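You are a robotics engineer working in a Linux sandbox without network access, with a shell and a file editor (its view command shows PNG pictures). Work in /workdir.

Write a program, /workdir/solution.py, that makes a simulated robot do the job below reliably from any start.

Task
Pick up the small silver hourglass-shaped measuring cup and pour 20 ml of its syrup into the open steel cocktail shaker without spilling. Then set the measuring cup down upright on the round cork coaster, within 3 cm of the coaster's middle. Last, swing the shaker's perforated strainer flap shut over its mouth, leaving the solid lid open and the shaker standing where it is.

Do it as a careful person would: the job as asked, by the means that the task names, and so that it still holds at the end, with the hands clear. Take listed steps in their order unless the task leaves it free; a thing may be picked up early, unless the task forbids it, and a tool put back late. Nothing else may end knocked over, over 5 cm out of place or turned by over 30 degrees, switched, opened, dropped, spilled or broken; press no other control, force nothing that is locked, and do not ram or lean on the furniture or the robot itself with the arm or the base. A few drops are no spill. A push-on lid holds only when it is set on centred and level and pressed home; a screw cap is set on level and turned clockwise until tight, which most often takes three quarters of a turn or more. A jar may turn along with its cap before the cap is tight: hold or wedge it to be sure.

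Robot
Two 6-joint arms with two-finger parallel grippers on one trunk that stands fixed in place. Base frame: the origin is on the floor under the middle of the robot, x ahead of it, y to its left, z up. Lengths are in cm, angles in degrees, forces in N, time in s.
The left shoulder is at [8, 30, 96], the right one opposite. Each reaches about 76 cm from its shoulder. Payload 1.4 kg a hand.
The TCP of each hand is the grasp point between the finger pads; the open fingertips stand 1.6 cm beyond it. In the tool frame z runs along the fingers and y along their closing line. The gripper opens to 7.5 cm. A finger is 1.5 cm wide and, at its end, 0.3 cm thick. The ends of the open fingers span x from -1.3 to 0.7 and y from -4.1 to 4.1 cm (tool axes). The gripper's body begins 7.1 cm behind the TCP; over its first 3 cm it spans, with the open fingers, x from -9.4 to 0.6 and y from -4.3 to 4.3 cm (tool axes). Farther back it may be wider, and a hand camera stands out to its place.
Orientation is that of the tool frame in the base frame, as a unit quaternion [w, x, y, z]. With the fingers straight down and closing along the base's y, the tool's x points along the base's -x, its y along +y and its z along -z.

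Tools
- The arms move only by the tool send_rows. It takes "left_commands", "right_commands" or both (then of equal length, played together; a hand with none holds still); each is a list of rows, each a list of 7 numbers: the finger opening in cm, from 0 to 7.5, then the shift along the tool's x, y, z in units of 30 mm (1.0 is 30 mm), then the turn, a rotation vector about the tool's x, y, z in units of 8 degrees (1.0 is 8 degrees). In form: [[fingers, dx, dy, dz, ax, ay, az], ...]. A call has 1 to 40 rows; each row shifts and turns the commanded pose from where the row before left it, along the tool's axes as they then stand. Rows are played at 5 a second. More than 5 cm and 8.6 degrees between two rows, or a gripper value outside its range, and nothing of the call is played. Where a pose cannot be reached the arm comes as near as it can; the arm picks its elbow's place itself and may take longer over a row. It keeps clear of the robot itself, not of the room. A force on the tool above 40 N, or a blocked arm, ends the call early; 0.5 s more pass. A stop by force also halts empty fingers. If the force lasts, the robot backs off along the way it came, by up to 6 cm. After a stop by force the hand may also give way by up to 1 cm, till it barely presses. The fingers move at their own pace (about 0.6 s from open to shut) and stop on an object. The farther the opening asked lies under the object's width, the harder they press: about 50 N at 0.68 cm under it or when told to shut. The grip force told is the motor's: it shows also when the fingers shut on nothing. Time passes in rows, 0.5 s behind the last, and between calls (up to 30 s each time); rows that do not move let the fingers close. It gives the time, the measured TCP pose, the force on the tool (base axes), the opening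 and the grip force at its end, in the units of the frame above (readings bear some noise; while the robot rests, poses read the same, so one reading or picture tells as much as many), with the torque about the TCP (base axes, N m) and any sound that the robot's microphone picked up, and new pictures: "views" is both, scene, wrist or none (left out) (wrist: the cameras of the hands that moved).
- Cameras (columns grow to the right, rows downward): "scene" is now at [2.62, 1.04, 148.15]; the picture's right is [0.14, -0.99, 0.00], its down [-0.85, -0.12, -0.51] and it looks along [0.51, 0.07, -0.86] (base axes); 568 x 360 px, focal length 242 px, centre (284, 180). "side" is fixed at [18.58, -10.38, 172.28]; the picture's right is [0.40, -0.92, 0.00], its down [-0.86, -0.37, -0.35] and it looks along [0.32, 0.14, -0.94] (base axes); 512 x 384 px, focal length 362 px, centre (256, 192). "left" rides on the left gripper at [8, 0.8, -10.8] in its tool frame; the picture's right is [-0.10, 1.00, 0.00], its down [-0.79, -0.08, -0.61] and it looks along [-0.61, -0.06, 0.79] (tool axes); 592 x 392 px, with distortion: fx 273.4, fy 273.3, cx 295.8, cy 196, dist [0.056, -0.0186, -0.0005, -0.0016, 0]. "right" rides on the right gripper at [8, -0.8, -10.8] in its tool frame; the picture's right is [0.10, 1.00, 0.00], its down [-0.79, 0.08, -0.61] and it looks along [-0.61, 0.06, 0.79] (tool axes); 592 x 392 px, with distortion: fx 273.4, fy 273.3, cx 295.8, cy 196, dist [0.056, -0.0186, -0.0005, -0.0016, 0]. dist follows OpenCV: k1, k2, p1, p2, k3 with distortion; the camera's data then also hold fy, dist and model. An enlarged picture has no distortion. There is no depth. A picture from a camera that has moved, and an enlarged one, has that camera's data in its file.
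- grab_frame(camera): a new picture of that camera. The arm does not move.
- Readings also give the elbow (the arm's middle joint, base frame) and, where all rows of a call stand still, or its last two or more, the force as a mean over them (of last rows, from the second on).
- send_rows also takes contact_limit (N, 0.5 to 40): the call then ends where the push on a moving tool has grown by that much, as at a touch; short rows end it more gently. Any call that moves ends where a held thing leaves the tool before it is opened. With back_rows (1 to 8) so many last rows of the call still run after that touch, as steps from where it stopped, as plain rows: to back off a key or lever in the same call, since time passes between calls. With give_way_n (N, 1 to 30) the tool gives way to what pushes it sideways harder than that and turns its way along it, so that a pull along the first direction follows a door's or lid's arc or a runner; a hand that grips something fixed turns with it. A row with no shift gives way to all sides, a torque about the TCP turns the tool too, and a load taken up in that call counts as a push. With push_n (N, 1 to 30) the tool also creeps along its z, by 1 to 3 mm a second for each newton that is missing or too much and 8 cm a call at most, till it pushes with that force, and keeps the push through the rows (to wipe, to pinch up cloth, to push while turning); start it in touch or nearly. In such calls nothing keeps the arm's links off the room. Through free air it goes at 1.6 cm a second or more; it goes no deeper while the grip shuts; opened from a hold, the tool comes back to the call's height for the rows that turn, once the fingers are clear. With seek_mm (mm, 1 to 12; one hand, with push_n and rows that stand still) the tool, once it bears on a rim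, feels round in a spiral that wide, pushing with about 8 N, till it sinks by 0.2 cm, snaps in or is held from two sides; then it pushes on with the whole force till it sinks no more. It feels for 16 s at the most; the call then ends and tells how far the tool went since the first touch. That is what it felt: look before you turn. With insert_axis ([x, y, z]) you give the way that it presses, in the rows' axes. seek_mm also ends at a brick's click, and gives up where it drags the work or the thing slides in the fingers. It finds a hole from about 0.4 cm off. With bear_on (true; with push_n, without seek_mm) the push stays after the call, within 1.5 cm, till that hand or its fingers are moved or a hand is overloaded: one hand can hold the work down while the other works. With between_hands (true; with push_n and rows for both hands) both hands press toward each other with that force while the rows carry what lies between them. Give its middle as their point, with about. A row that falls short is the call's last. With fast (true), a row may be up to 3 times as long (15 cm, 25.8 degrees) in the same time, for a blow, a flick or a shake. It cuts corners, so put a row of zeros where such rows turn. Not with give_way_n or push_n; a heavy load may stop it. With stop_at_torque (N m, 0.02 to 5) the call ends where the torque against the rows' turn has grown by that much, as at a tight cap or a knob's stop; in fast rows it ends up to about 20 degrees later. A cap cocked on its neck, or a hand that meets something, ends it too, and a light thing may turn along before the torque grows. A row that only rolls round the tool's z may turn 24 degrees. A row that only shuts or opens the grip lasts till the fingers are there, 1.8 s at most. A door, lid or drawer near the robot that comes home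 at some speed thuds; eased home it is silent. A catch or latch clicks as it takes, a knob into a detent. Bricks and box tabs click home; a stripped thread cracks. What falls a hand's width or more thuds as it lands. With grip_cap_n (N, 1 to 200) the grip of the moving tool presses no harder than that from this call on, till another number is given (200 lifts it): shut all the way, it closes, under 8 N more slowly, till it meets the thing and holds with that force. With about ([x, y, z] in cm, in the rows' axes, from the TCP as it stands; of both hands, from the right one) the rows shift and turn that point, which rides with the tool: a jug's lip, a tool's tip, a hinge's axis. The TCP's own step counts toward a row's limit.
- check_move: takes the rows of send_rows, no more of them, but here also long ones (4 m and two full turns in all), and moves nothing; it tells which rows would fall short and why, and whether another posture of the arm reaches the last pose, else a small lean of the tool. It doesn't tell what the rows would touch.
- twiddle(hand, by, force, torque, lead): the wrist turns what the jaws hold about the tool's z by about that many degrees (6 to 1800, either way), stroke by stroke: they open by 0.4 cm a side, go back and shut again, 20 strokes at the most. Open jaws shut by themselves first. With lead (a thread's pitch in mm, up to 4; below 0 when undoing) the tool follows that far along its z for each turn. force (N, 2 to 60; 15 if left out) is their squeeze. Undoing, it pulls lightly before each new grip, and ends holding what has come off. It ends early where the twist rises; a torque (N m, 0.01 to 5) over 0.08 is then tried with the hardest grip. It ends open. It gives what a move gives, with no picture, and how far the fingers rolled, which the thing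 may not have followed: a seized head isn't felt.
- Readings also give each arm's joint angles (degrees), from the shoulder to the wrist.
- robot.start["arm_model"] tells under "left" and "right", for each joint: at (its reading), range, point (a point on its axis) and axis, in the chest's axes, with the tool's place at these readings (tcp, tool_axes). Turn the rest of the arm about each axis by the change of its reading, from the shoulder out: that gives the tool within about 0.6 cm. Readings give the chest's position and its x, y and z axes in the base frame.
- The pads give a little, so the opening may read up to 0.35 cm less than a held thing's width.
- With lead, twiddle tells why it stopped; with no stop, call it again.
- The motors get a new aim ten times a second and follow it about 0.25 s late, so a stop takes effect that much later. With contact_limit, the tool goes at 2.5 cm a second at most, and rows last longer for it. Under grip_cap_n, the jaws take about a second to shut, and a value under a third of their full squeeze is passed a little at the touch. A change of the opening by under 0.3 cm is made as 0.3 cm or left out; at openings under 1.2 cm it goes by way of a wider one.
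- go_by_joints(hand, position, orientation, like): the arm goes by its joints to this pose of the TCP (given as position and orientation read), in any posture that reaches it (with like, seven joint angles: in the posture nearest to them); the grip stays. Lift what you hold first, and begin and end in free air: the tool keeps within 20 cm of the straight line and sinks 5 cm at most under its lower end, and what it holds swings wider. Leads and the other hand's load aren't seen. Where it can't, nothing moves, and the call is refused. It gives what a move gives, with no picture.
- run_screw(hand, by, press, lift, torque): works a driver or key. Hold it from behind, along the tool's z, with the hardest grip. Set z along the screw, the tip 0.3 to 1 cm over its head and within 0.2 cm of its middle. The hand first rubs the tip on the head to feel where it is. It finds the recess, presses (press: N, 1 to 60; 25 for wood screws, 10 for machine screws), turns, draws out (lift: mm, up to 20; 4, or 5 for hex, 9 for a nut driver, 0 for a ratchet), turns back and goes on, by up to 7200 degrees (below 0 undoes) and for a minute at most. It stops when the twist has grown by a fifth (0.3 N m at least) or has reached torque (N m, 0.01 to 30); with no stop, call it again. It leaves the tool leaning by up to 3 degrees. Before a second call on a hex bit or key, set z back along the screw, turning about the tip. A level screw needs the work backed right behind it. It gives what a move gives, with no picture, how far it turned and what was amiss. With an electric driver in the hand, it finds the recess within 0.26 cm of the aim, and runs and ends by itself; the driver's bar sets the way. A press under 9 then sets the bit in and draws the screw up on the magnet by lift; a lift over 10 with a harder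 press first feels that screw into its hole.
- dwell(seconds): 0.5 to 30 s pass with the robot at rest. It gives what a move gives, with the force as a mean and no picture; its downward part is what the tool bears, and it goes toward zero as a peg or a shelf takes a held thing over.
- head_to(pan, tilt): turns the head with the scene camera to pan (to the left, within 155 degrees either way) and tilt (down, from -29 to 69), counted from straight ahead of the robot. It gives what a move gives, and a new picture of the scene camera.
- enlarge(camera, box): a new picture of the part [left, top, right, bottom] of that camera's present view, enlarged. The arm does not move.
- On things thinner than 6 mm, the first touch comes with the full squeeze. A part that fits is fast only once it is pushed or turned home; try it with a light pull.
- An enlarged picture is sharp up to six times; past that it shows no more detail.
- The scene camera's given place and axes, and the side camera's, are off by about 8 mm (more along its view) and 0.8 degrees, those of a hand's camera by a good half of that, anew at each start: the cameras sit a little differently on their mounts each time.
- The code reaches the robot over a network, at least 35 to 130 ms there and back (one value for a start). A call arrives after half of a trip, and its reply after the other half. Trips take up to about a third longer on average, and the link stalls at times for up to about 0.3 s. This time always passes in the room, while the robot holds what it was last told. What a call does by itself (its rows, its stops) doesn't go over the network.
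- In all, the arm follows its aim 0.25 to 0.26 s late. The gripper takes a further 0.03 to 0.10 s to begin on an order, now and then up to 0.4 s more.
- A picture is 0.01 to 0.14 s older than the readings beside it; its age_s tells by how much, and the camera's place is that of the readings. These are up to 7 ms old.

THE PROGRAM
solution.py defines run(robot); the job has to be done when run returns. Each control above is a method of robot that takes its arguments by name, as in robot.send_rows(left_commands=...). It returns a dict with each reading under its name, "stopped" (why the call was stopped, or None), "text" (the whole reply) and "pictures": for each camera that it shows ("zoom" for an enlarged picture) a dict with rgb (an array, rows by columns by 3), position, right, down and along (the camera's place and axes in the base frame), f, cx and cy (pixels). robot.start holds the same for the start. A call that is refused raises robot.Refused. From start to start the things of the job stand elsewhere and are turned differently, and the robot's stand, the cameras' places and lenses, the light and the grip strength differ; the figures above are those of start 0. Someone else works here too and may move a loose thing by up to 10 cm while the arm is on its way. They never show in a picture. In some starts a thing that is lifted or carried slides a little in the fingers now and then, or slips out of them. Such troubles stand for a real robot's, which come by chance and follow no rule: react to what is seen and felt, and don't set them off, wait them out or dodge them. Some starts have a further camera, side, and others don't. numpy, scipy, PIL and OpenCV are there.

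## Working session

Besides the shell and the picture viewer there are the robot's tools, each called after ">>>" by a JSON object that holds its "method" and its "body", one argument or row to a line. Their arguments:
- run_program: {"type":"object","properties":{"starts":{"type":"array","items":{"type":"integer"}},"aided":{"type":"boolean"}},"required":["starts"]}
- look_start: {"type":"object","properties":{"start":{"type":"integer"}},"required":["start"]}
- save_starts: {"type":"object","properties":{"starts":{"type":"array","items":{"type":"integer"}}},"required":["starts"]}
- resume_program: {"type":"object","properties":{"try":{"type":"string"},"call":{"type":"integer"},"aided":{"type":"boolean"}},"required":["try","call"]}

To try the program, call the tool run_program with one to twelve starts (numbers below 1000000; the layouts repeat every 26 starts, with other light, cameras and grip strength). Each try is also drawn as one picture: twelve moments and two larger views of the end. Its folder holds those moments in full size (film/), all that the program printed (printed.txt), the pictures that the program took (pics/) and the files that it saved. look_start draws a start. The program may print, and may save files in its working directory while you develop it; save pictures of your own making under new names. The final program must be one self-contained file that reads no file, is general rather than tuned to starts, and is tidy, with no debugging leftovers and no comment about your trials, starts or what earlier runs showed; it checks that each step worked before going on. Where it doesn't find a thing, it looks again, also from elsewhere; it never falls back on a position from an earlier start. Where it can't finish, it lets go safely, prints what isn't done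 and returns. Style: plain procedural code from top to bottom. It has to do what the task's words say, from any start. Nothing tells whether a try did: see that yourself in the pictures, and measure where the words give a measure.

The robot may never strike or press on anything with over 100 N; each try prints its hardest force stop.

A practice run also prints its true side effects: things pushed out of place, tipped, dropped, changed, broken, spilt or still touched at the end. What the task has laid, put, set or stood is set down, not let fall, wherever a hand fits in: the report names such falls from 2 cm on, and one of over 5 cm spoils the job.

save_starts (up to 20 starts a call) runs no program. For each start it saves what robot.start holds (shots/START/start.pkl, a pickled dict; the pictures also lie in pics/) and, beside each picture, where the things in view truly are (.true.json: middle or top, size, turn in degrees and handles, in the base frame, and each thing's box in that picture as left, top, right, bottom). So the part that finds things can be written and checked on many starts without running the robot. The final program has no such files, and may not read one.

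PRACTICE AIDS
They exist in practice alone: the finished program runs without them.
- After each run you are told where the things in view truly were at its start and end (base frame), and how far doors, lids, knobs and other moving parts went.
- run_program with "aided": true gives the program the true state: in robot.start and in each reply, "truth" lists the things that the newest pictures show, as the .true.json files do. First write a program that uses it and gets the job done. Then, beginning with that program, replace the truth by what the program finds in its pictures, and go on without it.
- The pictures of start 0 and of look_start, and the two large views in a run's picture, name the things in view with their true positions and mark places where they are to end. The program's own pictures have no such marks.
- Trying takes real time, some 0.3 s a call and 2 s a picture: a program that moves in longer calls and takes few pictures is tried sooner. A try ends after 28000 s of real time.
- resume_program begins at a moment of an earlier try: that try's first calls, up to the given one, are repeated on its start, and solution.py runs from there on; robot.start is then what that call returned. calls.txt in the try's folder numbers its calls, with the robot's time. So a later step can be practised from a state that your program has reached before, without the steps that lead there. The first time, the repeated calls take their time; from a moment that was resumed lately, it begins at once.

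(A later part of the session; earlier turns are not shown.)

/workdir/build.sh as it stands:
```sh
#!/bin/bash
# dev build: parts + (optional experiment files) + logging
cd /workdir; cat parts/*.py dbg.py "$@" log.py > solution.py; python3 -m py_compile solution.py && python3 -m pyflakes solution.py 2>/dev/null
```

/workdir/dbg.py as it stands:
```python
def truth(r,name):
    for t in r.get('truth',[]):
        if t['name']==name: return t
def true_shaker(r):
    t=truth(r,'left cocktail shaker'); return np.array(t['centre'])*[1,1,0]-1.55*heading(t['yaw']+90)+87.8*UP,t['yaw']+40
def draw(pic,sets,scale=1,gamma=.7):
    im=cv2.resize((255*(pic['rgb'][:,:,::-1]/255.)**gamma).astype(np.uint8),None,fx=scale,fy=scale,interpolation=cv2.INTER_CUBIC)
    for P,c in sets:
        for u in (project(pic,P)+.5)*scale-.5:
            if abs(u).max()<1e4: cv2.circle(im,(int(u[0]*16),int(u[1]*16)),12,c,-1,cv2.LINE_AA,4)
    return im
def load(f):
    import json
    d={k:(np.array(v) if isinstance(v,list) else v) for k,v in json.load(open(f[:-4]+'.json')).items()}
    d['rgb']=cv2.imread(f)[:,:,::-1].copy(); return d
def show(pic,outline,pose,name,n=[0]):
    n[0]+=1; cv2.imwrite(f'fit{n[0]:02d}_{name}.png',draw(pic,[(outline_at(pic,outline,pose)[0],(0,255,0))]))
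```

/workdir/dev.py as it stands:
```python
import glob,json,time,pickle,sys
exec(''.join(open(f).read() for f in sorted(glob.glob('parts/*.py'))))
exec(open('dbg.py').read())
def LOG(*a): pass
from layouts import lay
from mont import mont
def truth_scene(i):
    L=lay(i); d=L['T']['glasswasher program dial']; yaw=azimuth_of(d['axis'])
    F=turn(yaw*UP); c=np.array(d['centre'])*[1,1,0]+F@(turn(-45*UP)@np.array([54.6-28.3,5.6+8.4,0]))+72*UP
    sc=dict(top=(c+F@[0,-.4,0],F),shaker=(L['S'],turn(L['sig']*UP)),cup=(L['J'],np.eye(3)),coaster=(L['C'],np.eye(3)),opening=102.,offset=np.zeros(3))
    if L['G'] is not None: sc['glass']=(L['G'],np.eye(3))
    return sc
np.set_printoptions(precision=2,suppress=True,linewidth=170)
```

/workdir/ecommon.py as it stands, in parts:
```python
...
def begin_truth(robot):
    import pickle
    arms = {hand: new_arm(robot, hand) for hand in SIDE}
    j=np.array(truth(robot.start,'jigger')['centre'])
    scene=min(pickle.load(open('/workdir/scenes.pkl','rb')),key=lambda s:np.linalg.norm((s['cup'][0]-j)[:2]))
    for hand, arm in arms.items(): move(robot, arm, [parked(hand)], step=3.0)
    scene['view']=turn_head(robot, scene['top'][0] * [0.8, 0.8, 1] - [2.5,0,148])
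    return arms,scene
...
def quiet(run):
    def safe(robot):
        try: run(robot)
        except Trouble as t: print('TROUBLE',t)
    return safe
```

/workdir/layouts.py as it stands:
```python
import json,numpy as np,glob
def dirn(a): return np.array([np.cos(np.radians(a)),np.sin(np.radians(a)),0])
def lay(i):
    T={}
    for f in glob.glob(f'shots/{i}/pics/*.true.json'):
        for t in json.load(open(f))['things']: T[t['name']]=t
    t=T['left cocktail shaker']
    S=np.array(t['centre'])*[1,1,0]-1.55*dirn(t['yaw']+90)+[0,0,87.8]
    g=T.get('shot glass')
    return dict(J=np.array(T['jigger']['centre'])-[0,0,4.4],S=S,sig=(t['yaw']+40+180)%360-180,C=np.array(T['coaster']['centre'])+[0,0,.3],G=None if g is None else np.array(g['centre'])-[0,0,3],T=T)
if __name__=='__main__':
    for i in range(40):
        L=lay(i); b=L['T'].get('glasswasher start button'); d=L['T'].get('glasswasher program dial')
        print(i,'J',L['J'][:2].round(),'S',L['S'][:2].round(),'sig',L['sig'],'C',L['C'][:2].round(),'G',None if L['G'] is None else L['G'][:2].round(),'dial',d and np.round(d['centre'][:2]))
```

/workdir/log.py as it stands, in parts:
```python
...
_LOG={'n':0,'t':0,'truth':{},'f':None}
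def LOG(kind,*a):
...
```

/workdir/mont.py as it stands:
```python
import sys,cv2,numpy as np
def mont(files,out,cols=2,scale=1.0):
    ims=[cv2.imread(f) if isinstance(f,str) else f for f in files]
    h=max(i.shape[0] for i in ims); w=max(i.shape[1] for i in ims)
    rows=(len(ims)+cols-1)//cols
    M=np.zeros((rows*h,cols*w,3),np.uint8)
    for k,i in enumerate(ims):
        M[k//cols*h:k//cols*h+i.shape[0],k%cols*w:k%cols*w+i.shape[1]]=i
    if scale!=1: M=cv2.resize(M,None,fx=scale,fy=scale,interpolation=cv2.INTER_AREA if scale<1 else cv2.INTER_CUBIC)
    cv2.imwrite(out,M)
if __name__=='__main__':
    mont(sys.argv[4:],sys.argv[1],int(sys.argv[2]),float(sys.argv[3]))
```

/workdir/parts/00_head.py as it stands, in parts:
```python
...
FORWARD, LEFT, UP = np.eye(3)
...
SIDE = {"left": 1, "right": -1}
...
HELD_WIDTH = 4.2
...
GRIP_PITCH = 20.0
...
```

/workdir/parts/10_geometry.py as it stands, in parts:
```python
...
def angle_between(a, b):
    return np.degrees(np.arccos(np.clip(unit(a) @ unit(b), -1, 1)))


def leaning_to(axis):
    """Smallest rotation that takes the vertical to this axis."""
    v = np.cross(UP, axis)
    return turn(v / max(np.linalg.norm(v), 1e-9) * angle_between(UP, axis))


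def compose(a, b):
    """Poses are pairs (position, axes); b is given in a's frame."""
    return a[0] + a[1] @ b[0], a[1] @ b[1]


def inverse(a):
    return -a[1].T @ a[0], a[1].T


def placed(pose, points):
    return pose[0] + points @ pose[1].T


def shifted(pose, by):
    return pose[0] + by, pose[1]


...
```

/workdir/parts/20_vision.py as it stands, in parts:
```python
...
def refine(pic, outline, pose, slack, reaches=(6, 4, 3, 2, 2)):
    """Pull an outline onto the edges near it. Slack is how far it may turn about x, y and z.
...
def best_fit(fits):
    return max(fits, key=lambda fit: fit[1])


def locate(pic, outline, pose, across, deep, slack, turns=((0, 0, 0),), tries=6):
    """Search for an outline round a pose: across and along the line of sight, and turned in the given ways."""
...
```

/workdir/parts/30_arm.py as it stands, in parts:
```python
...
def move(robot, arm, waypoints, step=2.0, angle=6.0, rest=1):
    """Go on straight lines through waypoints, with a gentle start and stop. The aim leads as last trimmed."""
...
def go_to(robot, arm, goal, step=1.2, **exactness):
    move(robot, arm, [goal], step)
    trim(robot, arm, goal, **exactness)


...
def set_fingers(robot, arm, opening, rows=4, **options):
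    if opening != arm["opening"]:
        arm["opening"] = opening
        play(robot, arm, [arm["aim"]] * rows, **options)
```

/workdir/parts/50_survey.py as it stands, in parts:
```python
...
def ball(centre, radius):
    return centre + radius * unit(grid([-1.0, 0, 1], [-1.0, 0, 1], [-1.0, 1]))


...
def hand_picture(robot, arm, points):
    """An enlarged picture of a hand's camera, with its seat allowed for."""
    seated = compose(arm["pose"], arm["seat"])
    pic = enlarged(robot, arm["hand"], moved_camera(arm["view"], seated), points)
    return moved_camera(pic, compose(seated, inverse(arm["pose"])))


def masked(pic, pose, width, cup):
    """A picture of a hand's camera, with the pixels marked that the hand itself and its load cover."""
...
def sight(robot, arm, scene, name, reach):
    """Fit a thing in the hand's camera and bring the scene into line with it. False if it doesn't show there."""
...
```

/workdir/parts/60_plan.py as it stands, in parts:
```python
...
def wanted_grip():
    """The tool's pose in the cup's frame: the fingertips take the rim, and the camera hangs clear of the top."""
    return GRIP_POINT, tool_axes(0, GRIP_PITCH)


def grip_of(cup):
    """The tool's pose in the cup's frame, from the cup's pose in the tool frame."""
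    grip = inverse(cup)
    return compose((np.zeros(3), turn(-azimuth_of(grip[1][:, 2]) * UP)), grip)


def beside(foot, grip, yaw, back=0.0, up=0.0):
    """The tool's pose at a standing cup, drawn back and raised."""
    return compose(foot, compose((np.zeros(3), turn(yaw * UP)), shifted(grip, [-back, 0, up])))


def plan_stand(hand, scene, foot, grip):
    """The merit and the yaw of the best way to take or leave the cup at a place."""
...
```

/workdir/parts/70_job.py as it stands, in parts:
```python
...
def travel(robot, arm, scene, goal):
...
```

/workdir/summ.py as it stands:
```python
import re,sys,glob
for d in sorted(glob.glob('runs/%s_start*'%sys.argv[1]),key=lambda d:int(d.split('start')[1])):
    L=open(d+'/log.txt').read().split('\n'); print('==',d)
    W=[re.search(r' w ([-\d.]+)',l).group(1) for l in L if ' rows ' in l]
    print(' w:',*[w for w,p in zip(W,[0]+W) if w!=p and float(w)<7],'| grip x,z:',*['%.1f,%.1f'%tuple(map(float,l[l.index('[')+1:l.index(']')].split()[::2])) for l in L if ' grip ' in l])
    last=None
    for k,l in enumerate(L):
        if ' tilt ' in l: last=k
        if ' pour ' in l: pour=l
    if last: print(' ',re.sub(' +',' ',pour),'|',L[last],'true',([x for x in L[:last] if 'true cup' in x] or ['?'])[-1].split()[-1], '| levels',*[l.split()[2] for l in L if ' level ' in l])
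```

```bash
cd /workdir
cat > t25.py <<'E'
from dev import *
for i in range(26):
    sc=truth_scene(i); T=inverse(sc['top'])
    print(i,'top',sc['top'][0][:2].round(),*['%s %s'%(k,placed(T,sc[k][0])[:2].round()) for k in ('cup','coaster','shaker','glass') if k in sc],'d',*[round(np.linalg.norm(sc['shaker'][0][:2]-[6,s])) for s in (30,-30)])
r=pickle.load(open('shots/0/start.pkl','rb'))
print([(j['range']) for j in r['arm_model']['left']['joints']] if 'joints' in r['arm_model']['left'] else r['arm_model']['left'])
E
python3 t25.py
```

```text
0 top [55.  5.] cup [-16.  11.] coaster [-10. -17.] shaker [13. -3.] glass [13. 10.] d 63 74
1 top [55.  5.] cup [-8. 19.] coaster [-11.  -6.] shaker [ 10. -14.] glass [13. 11.] d 72 73
2 top [58.  2.] cup [-23.  13.] coaster [-9. 10.] shaker [ 2. -8.] glass [13. 20.] d 68 65
3 top [58.  9.] cup [-22.   9.] coaster [-17. -17.] shaker [-3. -2.] glass [ 6. 15.] d 57 62
4 top [55.  5.] cup [-8.  4.] coaster [-10. -11.] shaker [10. -5.] glass [13. 19.] d 63 71
5 top [58.  9.] cup [-23.  12.] coaster [-17. -11.] shaker [-6. 14.] glass [ 6. 15.] d 41 59
6 top [58. 10.] cup [-12.  17.] coaster [-21. -14.] shaker [  6. -19.] glass [13.  4.] d 69 61
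7 top [55.  5.] cup [-22.  12.] coaster [-16. -13.] shaker [-9.  4.] glass [ 9. 15.] d 49 51
8 top [58.  2.] cup [-14.  19.] coaster [-12.  -9.] shaker [11. -6.] glass [24. 15.] d 69 74
9 top [55.  5.] cup [-16.   2.] coaster [ -6. -17.] shaker [ 9. -3.] glass [13. 10.] d 61 69
10 top [55.  5.] cup [-5. 13.] coaster [-20.   6.] shaker [12.  4.] glass [13. 19.] d 56 72
11 top [58.  2.] cup [-9.  9.] coaster [ -1. -13.] shaker [12. -2.] glass [20. 15.] d 65 73
12 top [55.  5.] cup [-11.  10.] coaster [-17. -13.] shaker [4. 4.] glass [13. 18.] d 52 64
13 top [58.  9.] cup [-11.  14.] coaster [-19.   4.] shaker [  3. -13.] glass [ 8. 15.] d 70 71
14 top [55.  5.] cup [-14.   8.] coaster [-4. -4.] shaker [ 8. -3.] glass [20. 15.] d 61 69
15 top [62.  5.] cup [-10.  16.] coaster [ -6. -12.] shaker [7. 3.] glass [10. 15.] d 61 72
16 top [58.  9.] cup [-19.  12.] coaster [ 0. -8.] shaker [ 14. -10.] glass [16. 15.] d 71 81
17 top [58.  9.] cup [-0.  9.] coaster [-21.  -9.] shaker [-2. -2.] glass [20. 15.] d 58 64
18 top [55.  5.] cup [-20.  18.] coaster [-14. -18.] shaker [-14.   0.] glass [ 5. 15.] d 52 47
19 top [58.  9.] cup [-12.  17.] coaster [-18. -18.] shaker [2. 5.] glass [13. 10.] d 53 67
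20 top [55.  5.] cup [-2. 16.] coaster [-10.  -4.] shaker [15. -9.] glass [13.  7.] d 69 77
21 top [58.  2.] cup [-18.  19.] coaster [-21. -15.] shaker [-8.  9.] glass [ 9. 15.] d 49 52
22 top [55.  5.] cup [-9. 12.] coaster [-15. -14.] shaker [-7. -2.] glass [13. 18.] d 55 54
23 top [55.  5.] cup [-9.  3.] coaster [-13. -10.] shaker [ 14. -10.] glass [13.  4.] d 70 76
24 top [55. -9.] cup [-6. 15.] coaster [-3. -9.] shaker [14. -7.] glass [13.  7.] d 72 69
25 top [55.  5.] cup [10. 17.] coaster [ -3. -15.] shaker [9. 5.] glass [23. 15.] d 53 68
{'at': [-0.42, 26.68, 0.0, 93.17, 59.88, 90.05, -0.31], 'range': [[-148.0, 173.0], [-88.0, 118.0], [0.0, 0.0], [2.0, 175.0], [-88.0, 88.0], [2.0, 178.0], [-118.0, 118.0]], 'point': [[6.0, 30.0, -4.09], [8.0, 30.01, 0.0], [8.0, 30.01, 0.0], [19.85, 30.1, 23.59], [44.09, 30.28, 16.6], [48.07, 30.31, 9.22], [44.14, 30.28, 5.67]], 'axis': [[0.0, 0.0, -1.0], [-0.0074, 1.0, 0.0], [0.0, 0.0, 0.0], [-0.0074, 1.0, 0.0], [-0.0074, 1.0, 0.0], [1.0, 0.0074, 0.0047], [-0.0047, -0.0009, 1.0]], 'slides': [False, False, False, False, False, False, False], 'tcp': [39.8, 30.29, -7.45], 'tool_axes': [[-1.0, -0.002, -0.0047], [-0.002, 1.0, 0.0009], [0.0047, 0.0009, -1.0]]}
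```

```bash
cd /workdir; grep -E 'sight|grip' runs/017_start4/log.txt | head -12 | cut -c1-120; grep -E ' rows ' runs/017_start4/log.txt | head -12 | cut -c1-120; python3 mont.py v/a.png 3 0.8 runs/017_start4/fit02* runs/017_start4/fit03* runs/017_start4/fit04* runs/017_start3/fit10* runs/017_start3/fit11* runs/017_start3/fit13*
```

```text
10 sight cup [ 0.43 -0.47  0.96] 0.62 lean [-2.81 -2.39] #1
14 sight cup [-0.07 -0.64 -0.08] 0.64 lean [-2.66 -2.53] #2
21 grip 0.62 lean [-3.47  0.6 ] #3
27 grip 0.65 lean [-3.01  2.31] #4
32 grip 0.69 lean [-2.14  0.57] #5
34 grip 0.33 lean [ 0.54 -4.85] #6
38 grip 0.71 lean [-1.87  1.94] #7
45 sight cup [-0.45  0.47  0.18] 0.62 lean [-2.93 -2.52] #8
47 grip 0.66 lean [-4.21  1.36] #9
53 grip 0.55 lean [-3.6   1.54] #10
59 grip 0.55 lean [-3.72  2.47] #11
61 grip 0.42 lean [-0.9  -1.29] #12
3 rows l 8 [28.1  34.01 95.01] F [ 2.3 -0.2  0.8] w 7.52 q [-10. -10.   0. 119.  60.  88.  -9.] 
5 rows r 8 [ 28.16 -34.05  94.98] F [1.3 1.2 0.2] w 7.52 q [-10. -10.   0. 119.  60.  89.  -9.] 
10 rows l 17 [41.61 12.76 82.37] F [-2.3  0.7  2.3] w 7.52 q [ 11.  23.   0. 140. -32.  44. -32.] 
14 rows l 8 [43.61  7.73 81.05] F [-2.4  1.5  0.9] w 7.52 q [ 19.  30.   0. 135. -38.  52. -28.] 
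17 rows l 9 [45.85  2.53 78.38] F [-2.3  1.7  1.9] w 7.52 q [ 26.  40.   0. 124. -41.  58. -23.] 
18 rows l 2 [46.22  2.24 78.45] F [-2.5  0.7  3.4] w 7.52 q [ 26.  41.   0. 123. -40.  58. -23.] 
19 rows l 2 [46.23  2.31 78.35] F [0.4 0.5 2.1] w 7.52 q [ 26.  41.   0. 123. -40.  58. -23.] 
20 rows l 2 [46.2   2.32 78.28] F [0.6 1.1 1.4] w 7.52 q [ 26.  41.   0. 123. -40.  58. -23.] 
21 rows l 2 [46.18  2.32 78.24] F [0.3 0.4 2.8] w 7.52 q [ 26.  41.   0. 123. -41.  58. -23.] 
27 rows l 10 [46.15  2.32 78.2 ] F [-0.3  0.6  2.5] w 4.00 q [ 26.  41.   0. 123. -41.  58. -23.] 
29 rows l 6 [45.6   2.6  78.58] F [ 2.4  0.4 -3.3] w 4.00 q [ 26.  39.   0. 124. -37.  58. -23.] 
30 rows l 3 [45.86  2.41 79.64] F [ 2.2 -0.1 -3.3] w 4.00 q [ 26.  38.   0. 124. -37.  59. -24.] 
```

View /workdir/v/a.png

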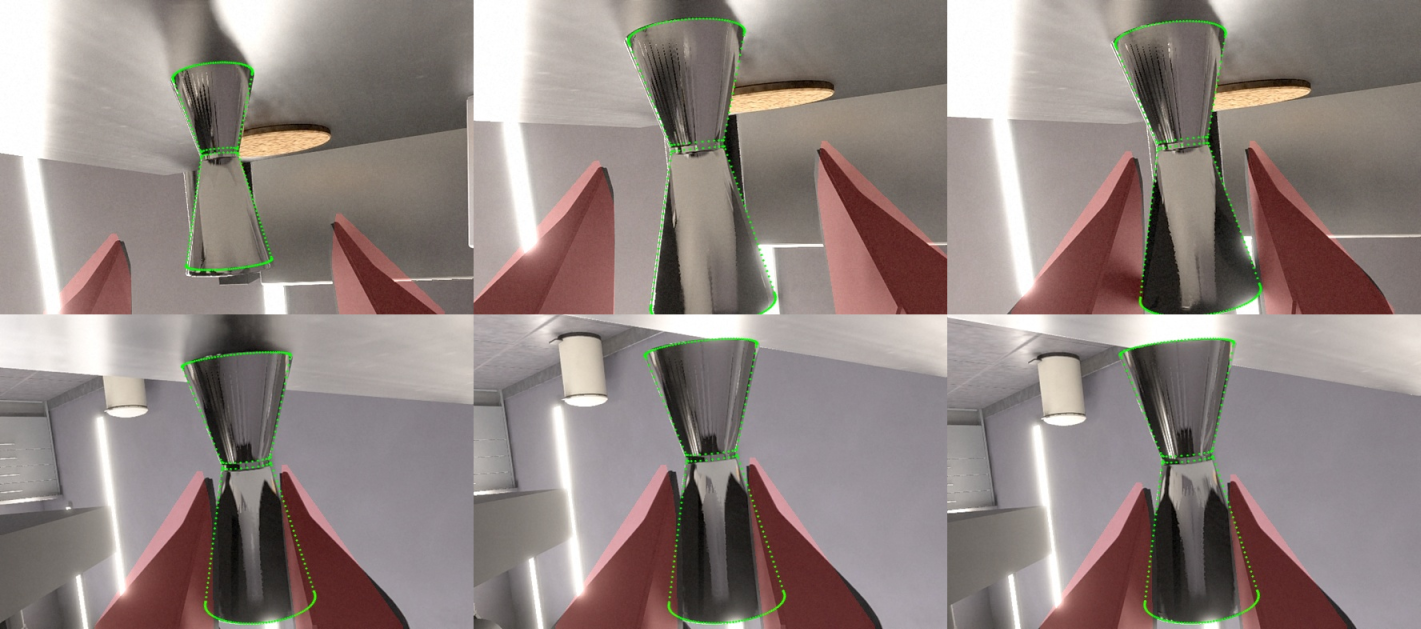

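```bash
cd /workdir; cat >> ecommon.py <<'E'
def fit_cup(robot,arm,cup,reach=1.2):
    pic = masked(hand_picture(robot, arm, ball(placed(cup, 4.4 * UP), 5.5+reach/2)), arm["pose"], arm["width"], None)
    LOG('prior',cup,arm['pose'],arm['width'])
    fit,q=locate(pic, cup_outline, cup, reach, reach+1, [5, 5, 5],[a * pic['right'] for a in (-5,0,5)],9)
    fit,q=best_fit([refine(pic,cup_outline,fit,[5,5,5],(3,2,2,2)),refine(pic,cup_outline,cup,[5,5,5])])
    LOG('grip',compose(inverse(arm["pose"]), fit),q,pic,cup_outline,fit)
    return (fit[0],leaning_to(fit[1][:,2])),q
E
cat > x3.py <<'E'
GRIP_FORCE=15
def run(robot):
    global GRIP_POINT,GRIP_PITCH,HELD_WIDTH
    arms,scene=begin_truth(robot)
    GRIP_POINT=np.array([-1.8,0,6.5]); GRIP_PITCH=22.5
    grip=wanted_grip(); arm=arms[max(SIDE,key=lambda h:plan_stand(h,scene,scene['cup'],grip)[0])]
    rating, yaw = plan_stand(arm["hand"], scene, scene["cup"], grip)
    travel(robot, arm, scene, beside(scene["cup"], grip, yaw, 9, 5))
    sight(robot,arm,scene,'cup',4.0)
    for back,up,within in (3.5,2,.4),(1,.7,.25),(0,0,.15):
        go_to(robot, arm, beside(scene["cup"], grip, yaw, back, up), within=within, angle=1.)
        scene['cup'],q=fit_cup(robot,arm,scene['cup'],2 if back>2 else 1)
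    go_to(robot, arm, beside(scene["cup"], grip, yaw), within=.15, angle=1.)
    arm["cup"] = compose(inverse(arm["pose"]), scene["cup"])
    def g(tag):
        fit,q=fit_cup(robot,arm,compose(arm["pose"], arm["cup"]))
        arm["cup"] = compose(inverse(arm["pose"]), fit); G=grip_of(arm['cup']); j=_LOG['truth']['jigger']
        print(tag,'w',arm['width'],G[0].round(2),round(angle_between(G[1][:,2],UP)-90,1),'q%.2f'%q,j['centre'],j['tilt'])
    g('open')
    set_fingers(robot, arm, 0.0, 10, grip_cap_n=GRIP_FORCE); g('shut')
    go_to(robot, arm, beside(scene["cup"], grip, yaw, 0, 2.2), step=0.8)
    g('lift')
    set_fingers(robot,arm,arm['width']+.31,3); g('slack')
    set_fingers(robot,arm,0,8); g('again')
    for by in [0,0,6],[-4,0,18],[6,0,20],[0,0,5]:
        move(robot, arm, [shifted(beside(scene["cup"], grip, yaw),np.array(by))])
    g('carried')
run=quiet(run)
E
./build.sh ecommon.py x3.py
```

```text
(no output)
```

>>> {"method": "run_program", "body": {
  "starts": [1,13,3,4,0,2],
  "aided": true
}}

```text
start 1: the program ran to its end; ended at 52 s after 31 calls; force stops 0; side effects: jigger tipped; jigger on the floor; spilled 24 ml or g; jigger was dropped, not set down; something was spilt; picture: runs/021_start1/film.png
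truly, at the start (base frame, cm): jigger middle [35.4, 13.3, 76.4], turned 33.0 degrees; left cocktail shaker middle [73.3, 1.4, 79.9], turned -121.0 degrees; coaster middle [51.7, -6.6, 72.3], turned 110.0 degrees; left cocktail shaker strainer middle [72.7, -2.6, 92.5], turned to 102.0 degrees (shut 0.0, open 104.0); shot glass middle [55.9, 22.3, 75.0], turned 45.0 degrees; glasswasher start button middle [47.4, -26.2, 64.1], slid to -0.0 (shut 0.0, open 0.2); glasswasher program dial middle [28.3, -8.4, 64.7], turned to 0.0 degrees (shut 0.0, open 240.0)
truly, at the end (base frame, cm): jigger middle [3.4, 28.6, 2.0], turned 24.0 degrees; left cocktail shaker middle [73.3, 1.4, 79.9], turned -121.0 degrees; coaster middle [51.7, -6.6, 72.3], turned 110.0 degrees; left cocktail shaker strainer middle [72.7, -2.6, 92.5], turned to 102.0 degrees (shut 0.0, open 104.0); shot glass middle [55.9, 22.3, 75.0], turned 45.0 degrees; glasswasher program dial middle [28.3, -8.4, 64.7], turned to 0.0 degrees (shut 0.0, open 240.0); left cocktail shaker lid middle [77.4, 4.1, 91.9], turned to 102.1 degrees (shut 0.0, open 104.0)
truly, parts that move: left cocktail shaker strainer turns from 0 (shut) to 104 (open) degrees: 102 at the start, 102 to 102 on the way, 102 at the end; glasswasher start button slides from 0 (shut) to 2 (open) mm: -0 at the start, -0 to -0 on the way, -0 at the end; glasswasher program dial turns from 0 (shut) to 240 (open) degrees: 0 at the start, 0 to 0 on the way, 0 at the end; left cocktail shaker lid turns from 0 (shut) to 104 (open) degrees: 102.1 at the start, 102.1 to 102.1 on the way, 102.1 at the end; glasswasher door turns from 0 (shut) to 88 (open) degrees: -0 at the start, -0 to -0 on the way, -0 at the end
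open w 7.5 [-1.52  0.1   6.52] 21.9 q0.72 [35.4, 13.3, 76.4] 0
shut w 3.12 [-1.67 -0.16  6.22] 20.1 q0.68 [34.9, 13.3, 76.4] 1
lift w 3.12 [-1.67 -0.17  6.22] 19.9 q0.68 [34.8, 13.1, 78.7] 1
slack w 3.42 [-1.29  0.26  5.42] 27.6 q0.15 [32.0, 28.4, 11.4] 16
again w 0.0 [-3.22 -1.06  4.89] 33.0 q0.09 [3.4, 28.6, 2.0] 88
carried w 0.0 [-1.64 -1.24  5.96] 28.0 q0.17 [3.4, 28.6, 2.0] 88
real 123 s

start 13: the program ran to its end; ended at 34 s after 19 calls; force stops 0; side effects: jigger is still touched; picture: runs/021_start13/film.png
truly, at the start (base frame, cm): jigger middle [41.2, 11.0, 76.4], turned -128.0 degrees; left cocktail shaker middle [69.0, 3.0, 79.9], turned 19.0 degrees; coaster middle [42.1, -2.1, 72.3], turned 147.0 degrees; left cocktail shaker strainer middle [72.0, 5.7, 92.5], turned to 102.0 degrees (shut 0.0, open 104.0); shot glass middle [53.7, 25.4, 75.0], turned 45.0 degrees; glasswasher start button middle [50.9, -22.6, 64.1], slid to -0.0 (shut 0.0, open 0.2); glasswasher program dial middle [31.9, -4.9, 64.7], turned to 0.0 degrees (shut 0.0, open 240.0); left cocktail shaker lid middle [64.1, 3.5, 91.9], turned to 102.1 degrees (shut 0.0, open 104.0)
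truly, at the end (base frame, cm): jigger middle [41.3, 9.7, 76.7], turned -106.0 degrees; left cocktail shaker middle [69.0, 3.0, 79.9], turned 19.0 degrees; coaster middle [42.1, -2.1, 72.3], turned 147.0 degrees; left cocktail shaker strainer middle [72.0, 5.7, 92.5], turned to 102.0 degrees (shut 0.0, open 104.0); shot glass middle [53.7, 25.4, 75.0], turned 45.0 degrees; glasswasher program dial middle [31.9, -4.9, 64.7], turned to 0.0 degrees (shut 0.0, open 240.0); left cocktail shaker lid middle [64.1, 3.5, 91.9], turned to 102.1 degrees (shut 0.0, open 104.0); glasswasher start button middle [50.9, -22.6, 64.1], slid to -0.0 (shut 0.0, open 0.2); glasswasher door middle [41.5, -8.0, 40.2], turned to -0.0 degrees (shut 0.0, open 88.0)
truly, parts that move: left cocktail shaker strainer turns from 0 (shut) to 104 (open) degrees: 102 at the start, 102 to 102 on the way, 102 at the end; glasswasher start button slides from 0 (shut) to 2 (open) mm: -0 at the start, -0 to -0 on the way, -0 at the end; glasswasher program dial turns from 0 (shut) to 240 (open) degrees: 0 at the start, 0 to 0 on the way, 0 at the end; left cocktail shaker lid turns from 0 (shut) to 104 (open) degrees: 102.1 at the start, 102.1 to 102.1 on the way, 102.1 at the end; glasswasher door turns from 0 (shut) to 88 (open) degrees: -0 at the start, -0 to -0 on the way, -0 at the end
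open w 7.5 [-1.76 -0.05  6.54] 22.3 q0.75 [41.2, 11.0, 76.4] 0
TROUBLE the left arm didn't get through: stopped in row 5 (left hand): the held thing left the tool; the commanded pose is now the measured one
real 47 s

start 3: the program ran to its end; ended at 52 s after 33 calls; force stops 0; side effects: jigger is still touched; picture: runs/021_start3/film.png
truly, at the start (base frame, cm): jigger middle [36.1, -0.4, 76.4], turned -168.0 degrees; left cocktail shaker middle [58.5, 4.3, 79.9], turned -135.0 degrees; coaster middle [59.1, -15.3, 72.3], turned 88.0 degrees; left cocktail shaker strainer middle [56.9, 0.6, 92.5], turned to 102.0 degrees (shut 0.0, open 104.0); shot glass middle [51.9, 23.6, 75.0], turned 45.0 degrees; glasswasher start button middle [50.9, -22.6, 64.1], slid to -0.0 (shut 0.0, open 0.2); left cocktail shaker lid middle [63.1, 6.0, 91.9], turned to 102.1 degrees (shut 0.0, open 104.0); glasswasher program dial middle [31.9, -4.9, 64.7], turned to 0.0 degrees (shut 0.0, open 240.0)
truly, at the end (base frame, cm): jigger middle [36.2, -0.5, 81.5], turned -167.0 degrees; left cocktail shaker middle [58.5, 4.3, 79.9], turned -135.0 degrees; coaster middle [59.1, -15.3, 72.3], turned 88.0 degrees; left cocktail shaker strainer middle [56.9, 0.6, 92.5], turned to 102.0 degrees (shut 0.0, open 104.0); glasswasher program dial middle [31.9, -4.9, 64.7], turned to 0.0 degrees (shut 0.0, open 240.0); left cocktail shaker lid middle [63.1, 6.0, 91.9], turned to 102.1 degrees (shut 0.0, open 104.0); shot glass middle [51.9, 23.6, 75.0], turned 45.0 degrees; glasswasher door middle [41.5, -8.0, 40.2], turned to -0.0 degrees (shut 0.0, open 88.0)
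truly, parts that move: left cocktail shaker strainer turns from 0 (shut) to 104 (open) degrees: 102 at the start, 102 to 102 on the way, 102 at the end; glasswasher start button slides from 0 (shut) to 2 (open) mm: -0 at the start, -0 to -0 on the way, -0 at the end; left cocktail shaker lid turns from 0 (shut) to 104 (open) degrees: 102.1 at the start, 102.1 to 102.1 on the way, 102.1 at the end; glasswasher program dial turns from 0 (shut) to 240 (open) degrees: 0 at the start, 0 to 0 on the way, 0 at the end; glasswasher door turns from 0 (shut) to 88 (open) degrees: -0 at the start, -0 to -0 on the way, -0 at the end
open w 7.5 [-2.01  0.11  6.22] 22.7 q0.46 [36.1, -0.4, 76.4] 0
shut w 3.02 [-2.11 -0.05  6.35] 19.4 q0.52 [36.0, -0.2, 76.5] 2
lift w 3.02 [-2.05 -0.04  6.4 ] 20.3 q0.49 [36.0, -0.2, 78.5] 2
slack w 3.34 [-2.11 -0.04  6.8 ] 15.7 q0.50 [35.9, -0.4, 78.0] 6
again w 3.3 [-2.17 -0.06  6.7 ] 14.0 q0.54 [35.8, -0.5, 77.9] 6
carried w 3.3 [-2.09 -0.07  6.78] 16.2 q0.57 [36.2, -0.5, 81.5] 5
real 112 s

start 4: the program ran to its end; ended at 54 s after 34 calls; force stops 0; side effects: jigger tipped; spilled 23 ml or g; something was spilt; picture: runs/021_start4/film.png
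truly, at the start (base frame, cm): jigger middle [46.3, 3.0, 76.4], turned -164.0 degrees; left cocktail shaker middle [65.3, 7.3, 79.9], turned -169.0 degrees; coaster middle [56.1, -9.6, 72.3], turned -107.0 degrees; left cocktail shaker strainer middle [61.9, 5.1, 92.5], turned to 102.0 degrees (shut 0.0, open 104.0); shot glass middle [50.6, 27.6, 75.0], turned 45.0 degrees; glasswasher start button middle [47.4, -26.2, 64.1], slid to -0.0 (shut 0.0, open 0.2); glasswasher program dial middle [28.3, -8.4, 64.7], turned to 0.0 degrees (shut 0.0, open 240.0); left cocktail shaker lid middle [70.0, 6.0, 91.9], turned to 102.1 degrees (shut 0.0, open 104.0)
truly, at the end (base frame, cm): jigger middle [46.5, 0.8, 74.0], turned -177.0 degrees; left cocktail shaker middle [65.3, 7.3, 79.9], turned -169.0 degrees; coaster middle [56.1, -9.6, 72.3], turned -107.0 degrees; left cocktail shaker strainer middle [61.9, 5.1, 92.5], turned to 102.0 degrees (shut 0.0, open 104.0); left cocktail shaker lid middle [70.0, 6.0, 91.9], turned to 102.1 degrees (shut 0.0, open 104.0); shot glass middle [50.6, 27.6, 75.0], turned 45.0 degrees; glasswasher program dial middle [28.3, -8.4, 64.7], turned to 0.0 degrees (shut 0.0, open 240.0); glasswasher start button middle [47.4, -26.2, 64.1], slid to -0.0 (shut 0.0, open 0.2)
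truly, parts that move: left cocktail shaker strainer turns from 0 (shut) to 104 (open) degrees: 102 at the start, 102 to 102 on the way, 102 at the end; glasswasher start button slides from 0 (shut) to 2 (open) mm: -0 at the start, -0 to -0 on the way, -0 at the end; glasswasher program dial turns from 0 (shut) to 240 (open) degrees: 0 at the start, 0 to 0 on the way, 0 at the end; left cocktail shaker lid turns from 0 (shut) to 104 (open) degrees: 102.1 at the start, 102.1 to 102.1 on the way, 102.1 at the end; glasswasher door turns from 0 (shut) to 88 (open) degrees: -0 at the start, -0 to -0 on the way, -0 at the end; machine isolator switch turns from 0 (shut) to 90 (open) degrees: 90 at the start, 90 to 90 on the way, 90 at the end
open w 7.52 [-1.83 -0.17  6.52] 22.6 q0.65 [46.3, 3.0, 76.4] 0
shut w 3.2 [-1.91  0.04  6.46] 21.2 q0.71 [46.1, 2.9, 76.5] 2
lift w 3.2 [-1.87  0.03  6.49] 21.5 q0.66 [46.0, 2.9, 78.6] 2
slack w 3.48 [-1.28 -0.11  7.71] 17.1 q0.34 [46.2, 2.9, 76.7] 13
again w 0.0 [-2.44 -0.16  8.02] 21.8 q0.24 [46.5, 0.8, 74.0] 88
carried w 0.0 [-4.35  0.56  7.5 ] 17.6 q0.25 [46.5, 0.8, 74.0] 88
real 96 s

start 0: the program ran to its end; ended at 51 s after 28 calls; force stops 0; side effects: none; picture: runs/021_start0/film.png
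truly, at the start (base frame, cm): jigger middle [35.4, 2.0, 76.4], turned 130.0 degrees; left cocktail shaker middle [65.8, 10.9, 79.9], turned 162.0 degrees; coaster middle [60.0, -13.6, 72.3], turned -119.0 degrees; left cocktail shaker strainer middle [61.8, 10.6, 92.5], turned to 102.0 degrees (shut 0.0, open 104.0); shot glass middle [56.5, 21.7, 75.0], turned 45.0 degrees; glasswasher start button middle [47.4, -26.2, 64.1], slid to -0.0 (shut 0.0, open 0.2); glasswasher program dial middle [28.3, -8.4, 64.7], turned to 0.0 degrees (shut 0.0, open 240.0); left cocktail shaker lid middle [69.3, 7.5, 91.9], turned to 102.1 degrees (shut 0.0, open 104.0)
truly, at the end (base frame, cm): jigger middle [35.0, -0.1, 76.4], turned 171.0 degrees; left cocktail shaker middle [65.8, 10.9, 79.9], turned 162.0 degrees; coaster middle [60.0, -13.6, 72.3], turned -119.0 degrees; left cocktail shaker strainer middle [61.8, 10.6, 92.5], turned to 102.0 degrees (shut 0.0, open 104.0); glasswasher program dial middle [28.3, -8.4, 64.7], turned to 0.0 degrees (shut 0.0, open 240.0); shot glass middle [56.5, 21.7, 75.0], turned 45.0 degrees; left cocktail shaker lid middle [69.3, 7.5, 91.9], turned to 102.1 degrees (shut 0.0, open 104.0); glasswasher start button middle [47.4, -26.2, 64.1], slid to -0.0 (shut 0.0, open 0.2)
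truly, parts that move: left cocktail shaker strainer turns from 0 (shut) to 104 (open) degrees: 102 at the start, 102 to 102 on the way, 102 at the end; glasswasher start button slides from 0 (shut) to 2 (open) mm: -0 at the start, -0 to -0 on the way, -0 at the end; glasswasher program dial turns from 0 (shut) to 240 (open) degrees: 0 at the start, 0 to 0 on the way, 0 at the end; left cocktail shaker lid turns from 0 (shut) to 104 (open) degrees: 102.1 at the start, 102.1 to 102.1 on the way, 102.1 at the end; glasswasher door turns from 0 (shut) to 88 (open) degrees: -0 at the start, -0 to -0 on the way, -0 at the end
open w 7.5 [-1.86  0.05  6.52] 23.1 q0.72 [35.4, 2.0, 76.4] 0
shut w 0.0 [-3.57  0.72  6.53] 23.8 q0.66 [35.0, -0.1, 76.4] 0
lift w 0.0 [-3.    0.35  8.04] 27.2 q0.41 [35.0, -0.1, 76.4] 0
slack w 0.39 [-4.1   0.43  8.3 ] 22.1 q0.69 [34.9, -0.1, 76.4] 0
again w 0.0 [-4.05  0.3   8.34] 22.3 q0.72 [35.0, -0.1, 76.4] 0
carried w 0.0 [-4.98  0.46  7.79] 27.3 q0.16 [35.0, -0.1, 76.4] 0
real 100 s

start 2: the program ran to its end; ended at 51 s after 32 calls; force stops 0; side effects: jigger is still touched; picture: runs/021_start2/film.png
truly, at the start (base frame, cm): jigger middle [33.4, -5.1, 76.4], turned 42.0 degrees; left cocktail shaker middle [65.0, -4.3, 79.9], turned 174.0 degrees; coaster middle [45.1, 2.0, 72.3], turned -18.0 degrees; left cocktail shaker strainer middle [61.1, -5.5, 92.5], turned to 102.0 degrees (shut 0.0, open 104.0); shot glass middle [53.1, 25.1, 75.0], turned 45.0 degrees; glasswasher start button middle [50.9, -29.7, 64.1], slid to -0.0 (shut 0.0, open 0.2); glasswasher program dial middle [31.9, -12.0, 64.7], turned to 0.0 degrees (shut 0.0, open 240.0); left cocktail shaker lid middle [69.2, -6.9, 91.9],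 turned to 102.1 degrees (shut 0.0, open 104.0)
truly, at the end (base frame, cm): jigger middle [33.8, -5.4, 82.4], turned 48.0 degrees; left cocktail shaker middle [65.0, -4.3, 79.9], turned 174.0 degrees; coaster middle [45.1, 2.0, 72.3], turned -18.0 degrees; left cocktail shaker strainer middle [61.1, -5.5, 92.5], turned to 102.0 degrees (shut 0.0, open 104.0); glasswasher program dial middle [31.9, -12.0, 64.7], turned to 0.0 degrees (shut 0.0, open 240.0); glasswasher power button middle [25.4, -4.3, 64.1], slid to -0.0 (shut 0.0, open 0.2); left cocktail shaker lid middle [69.2, -6.9, 91.9], turned to 102.1 degrees (shut 0.0, open 104.0); shot glass middle [53.1, 25.1, 75.0], turned 45.0 degrees; glasswasher start button middle [50.9, -29.7, 64.1], slid to -0.0 (shut 0.0, open 0.2)
truly, parts that move: left cocktail shaker strainer turns from 0 (shut) to 104 (open) degrees: 102 at the start, 102 to 102 on the way, 102 at the end; glasswasher start button slides from 0 (shut) to 2 (open) mm: -0 at the start, -0 to -0 on the way, -0 at the end; glasswasher program dial turns from 0 (shut) to 240 (open) degrees: 0 at the start, 0 to 0 on the way, 0 at the end; left cocktail shaker lid turns from 0 (shut) to 104 (open) degrees: 102.1 at the start, 102.1 to 102.1 on the way, 102.1 at the end; glasswasher door turns from 0 (shut) to 88 (open) degrees: -0 at the start, -0 to -0 on the way, -0 at the end; glasswasher power button slides from 0 (shut) to 2 (open) mm: -0 at the start, -0 to -0 on the way, -0 at the end
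open w 7.5 [-1.82  0.07  6.36] 21.6 q0.70 [33.4, -5.1, 76.4] 0
shut w 2.9 [-2.   -0.01  6.15] 23.2 q0.62 [33.2, -5.2, 76.4] 1
lift w 2.9 [-2.    0.03  6.14] 22.3 q0.65 [33.1, -5.1, 78.8] 1
slack w 3.22 [-2.05 -0.    6.58] 16.7 q0.61 [33.1, -4.9, 78.2] 10
again w 3.16 [-1.96 -0.    6.46] 12.6 q0.66 [33.1, -4.9, 78.2] 10
carried w 3.16 [-1.94  0.03  6.46] 13.0 q0.72 [33.8, -5.4, 82.4] 8
real 111 s
```

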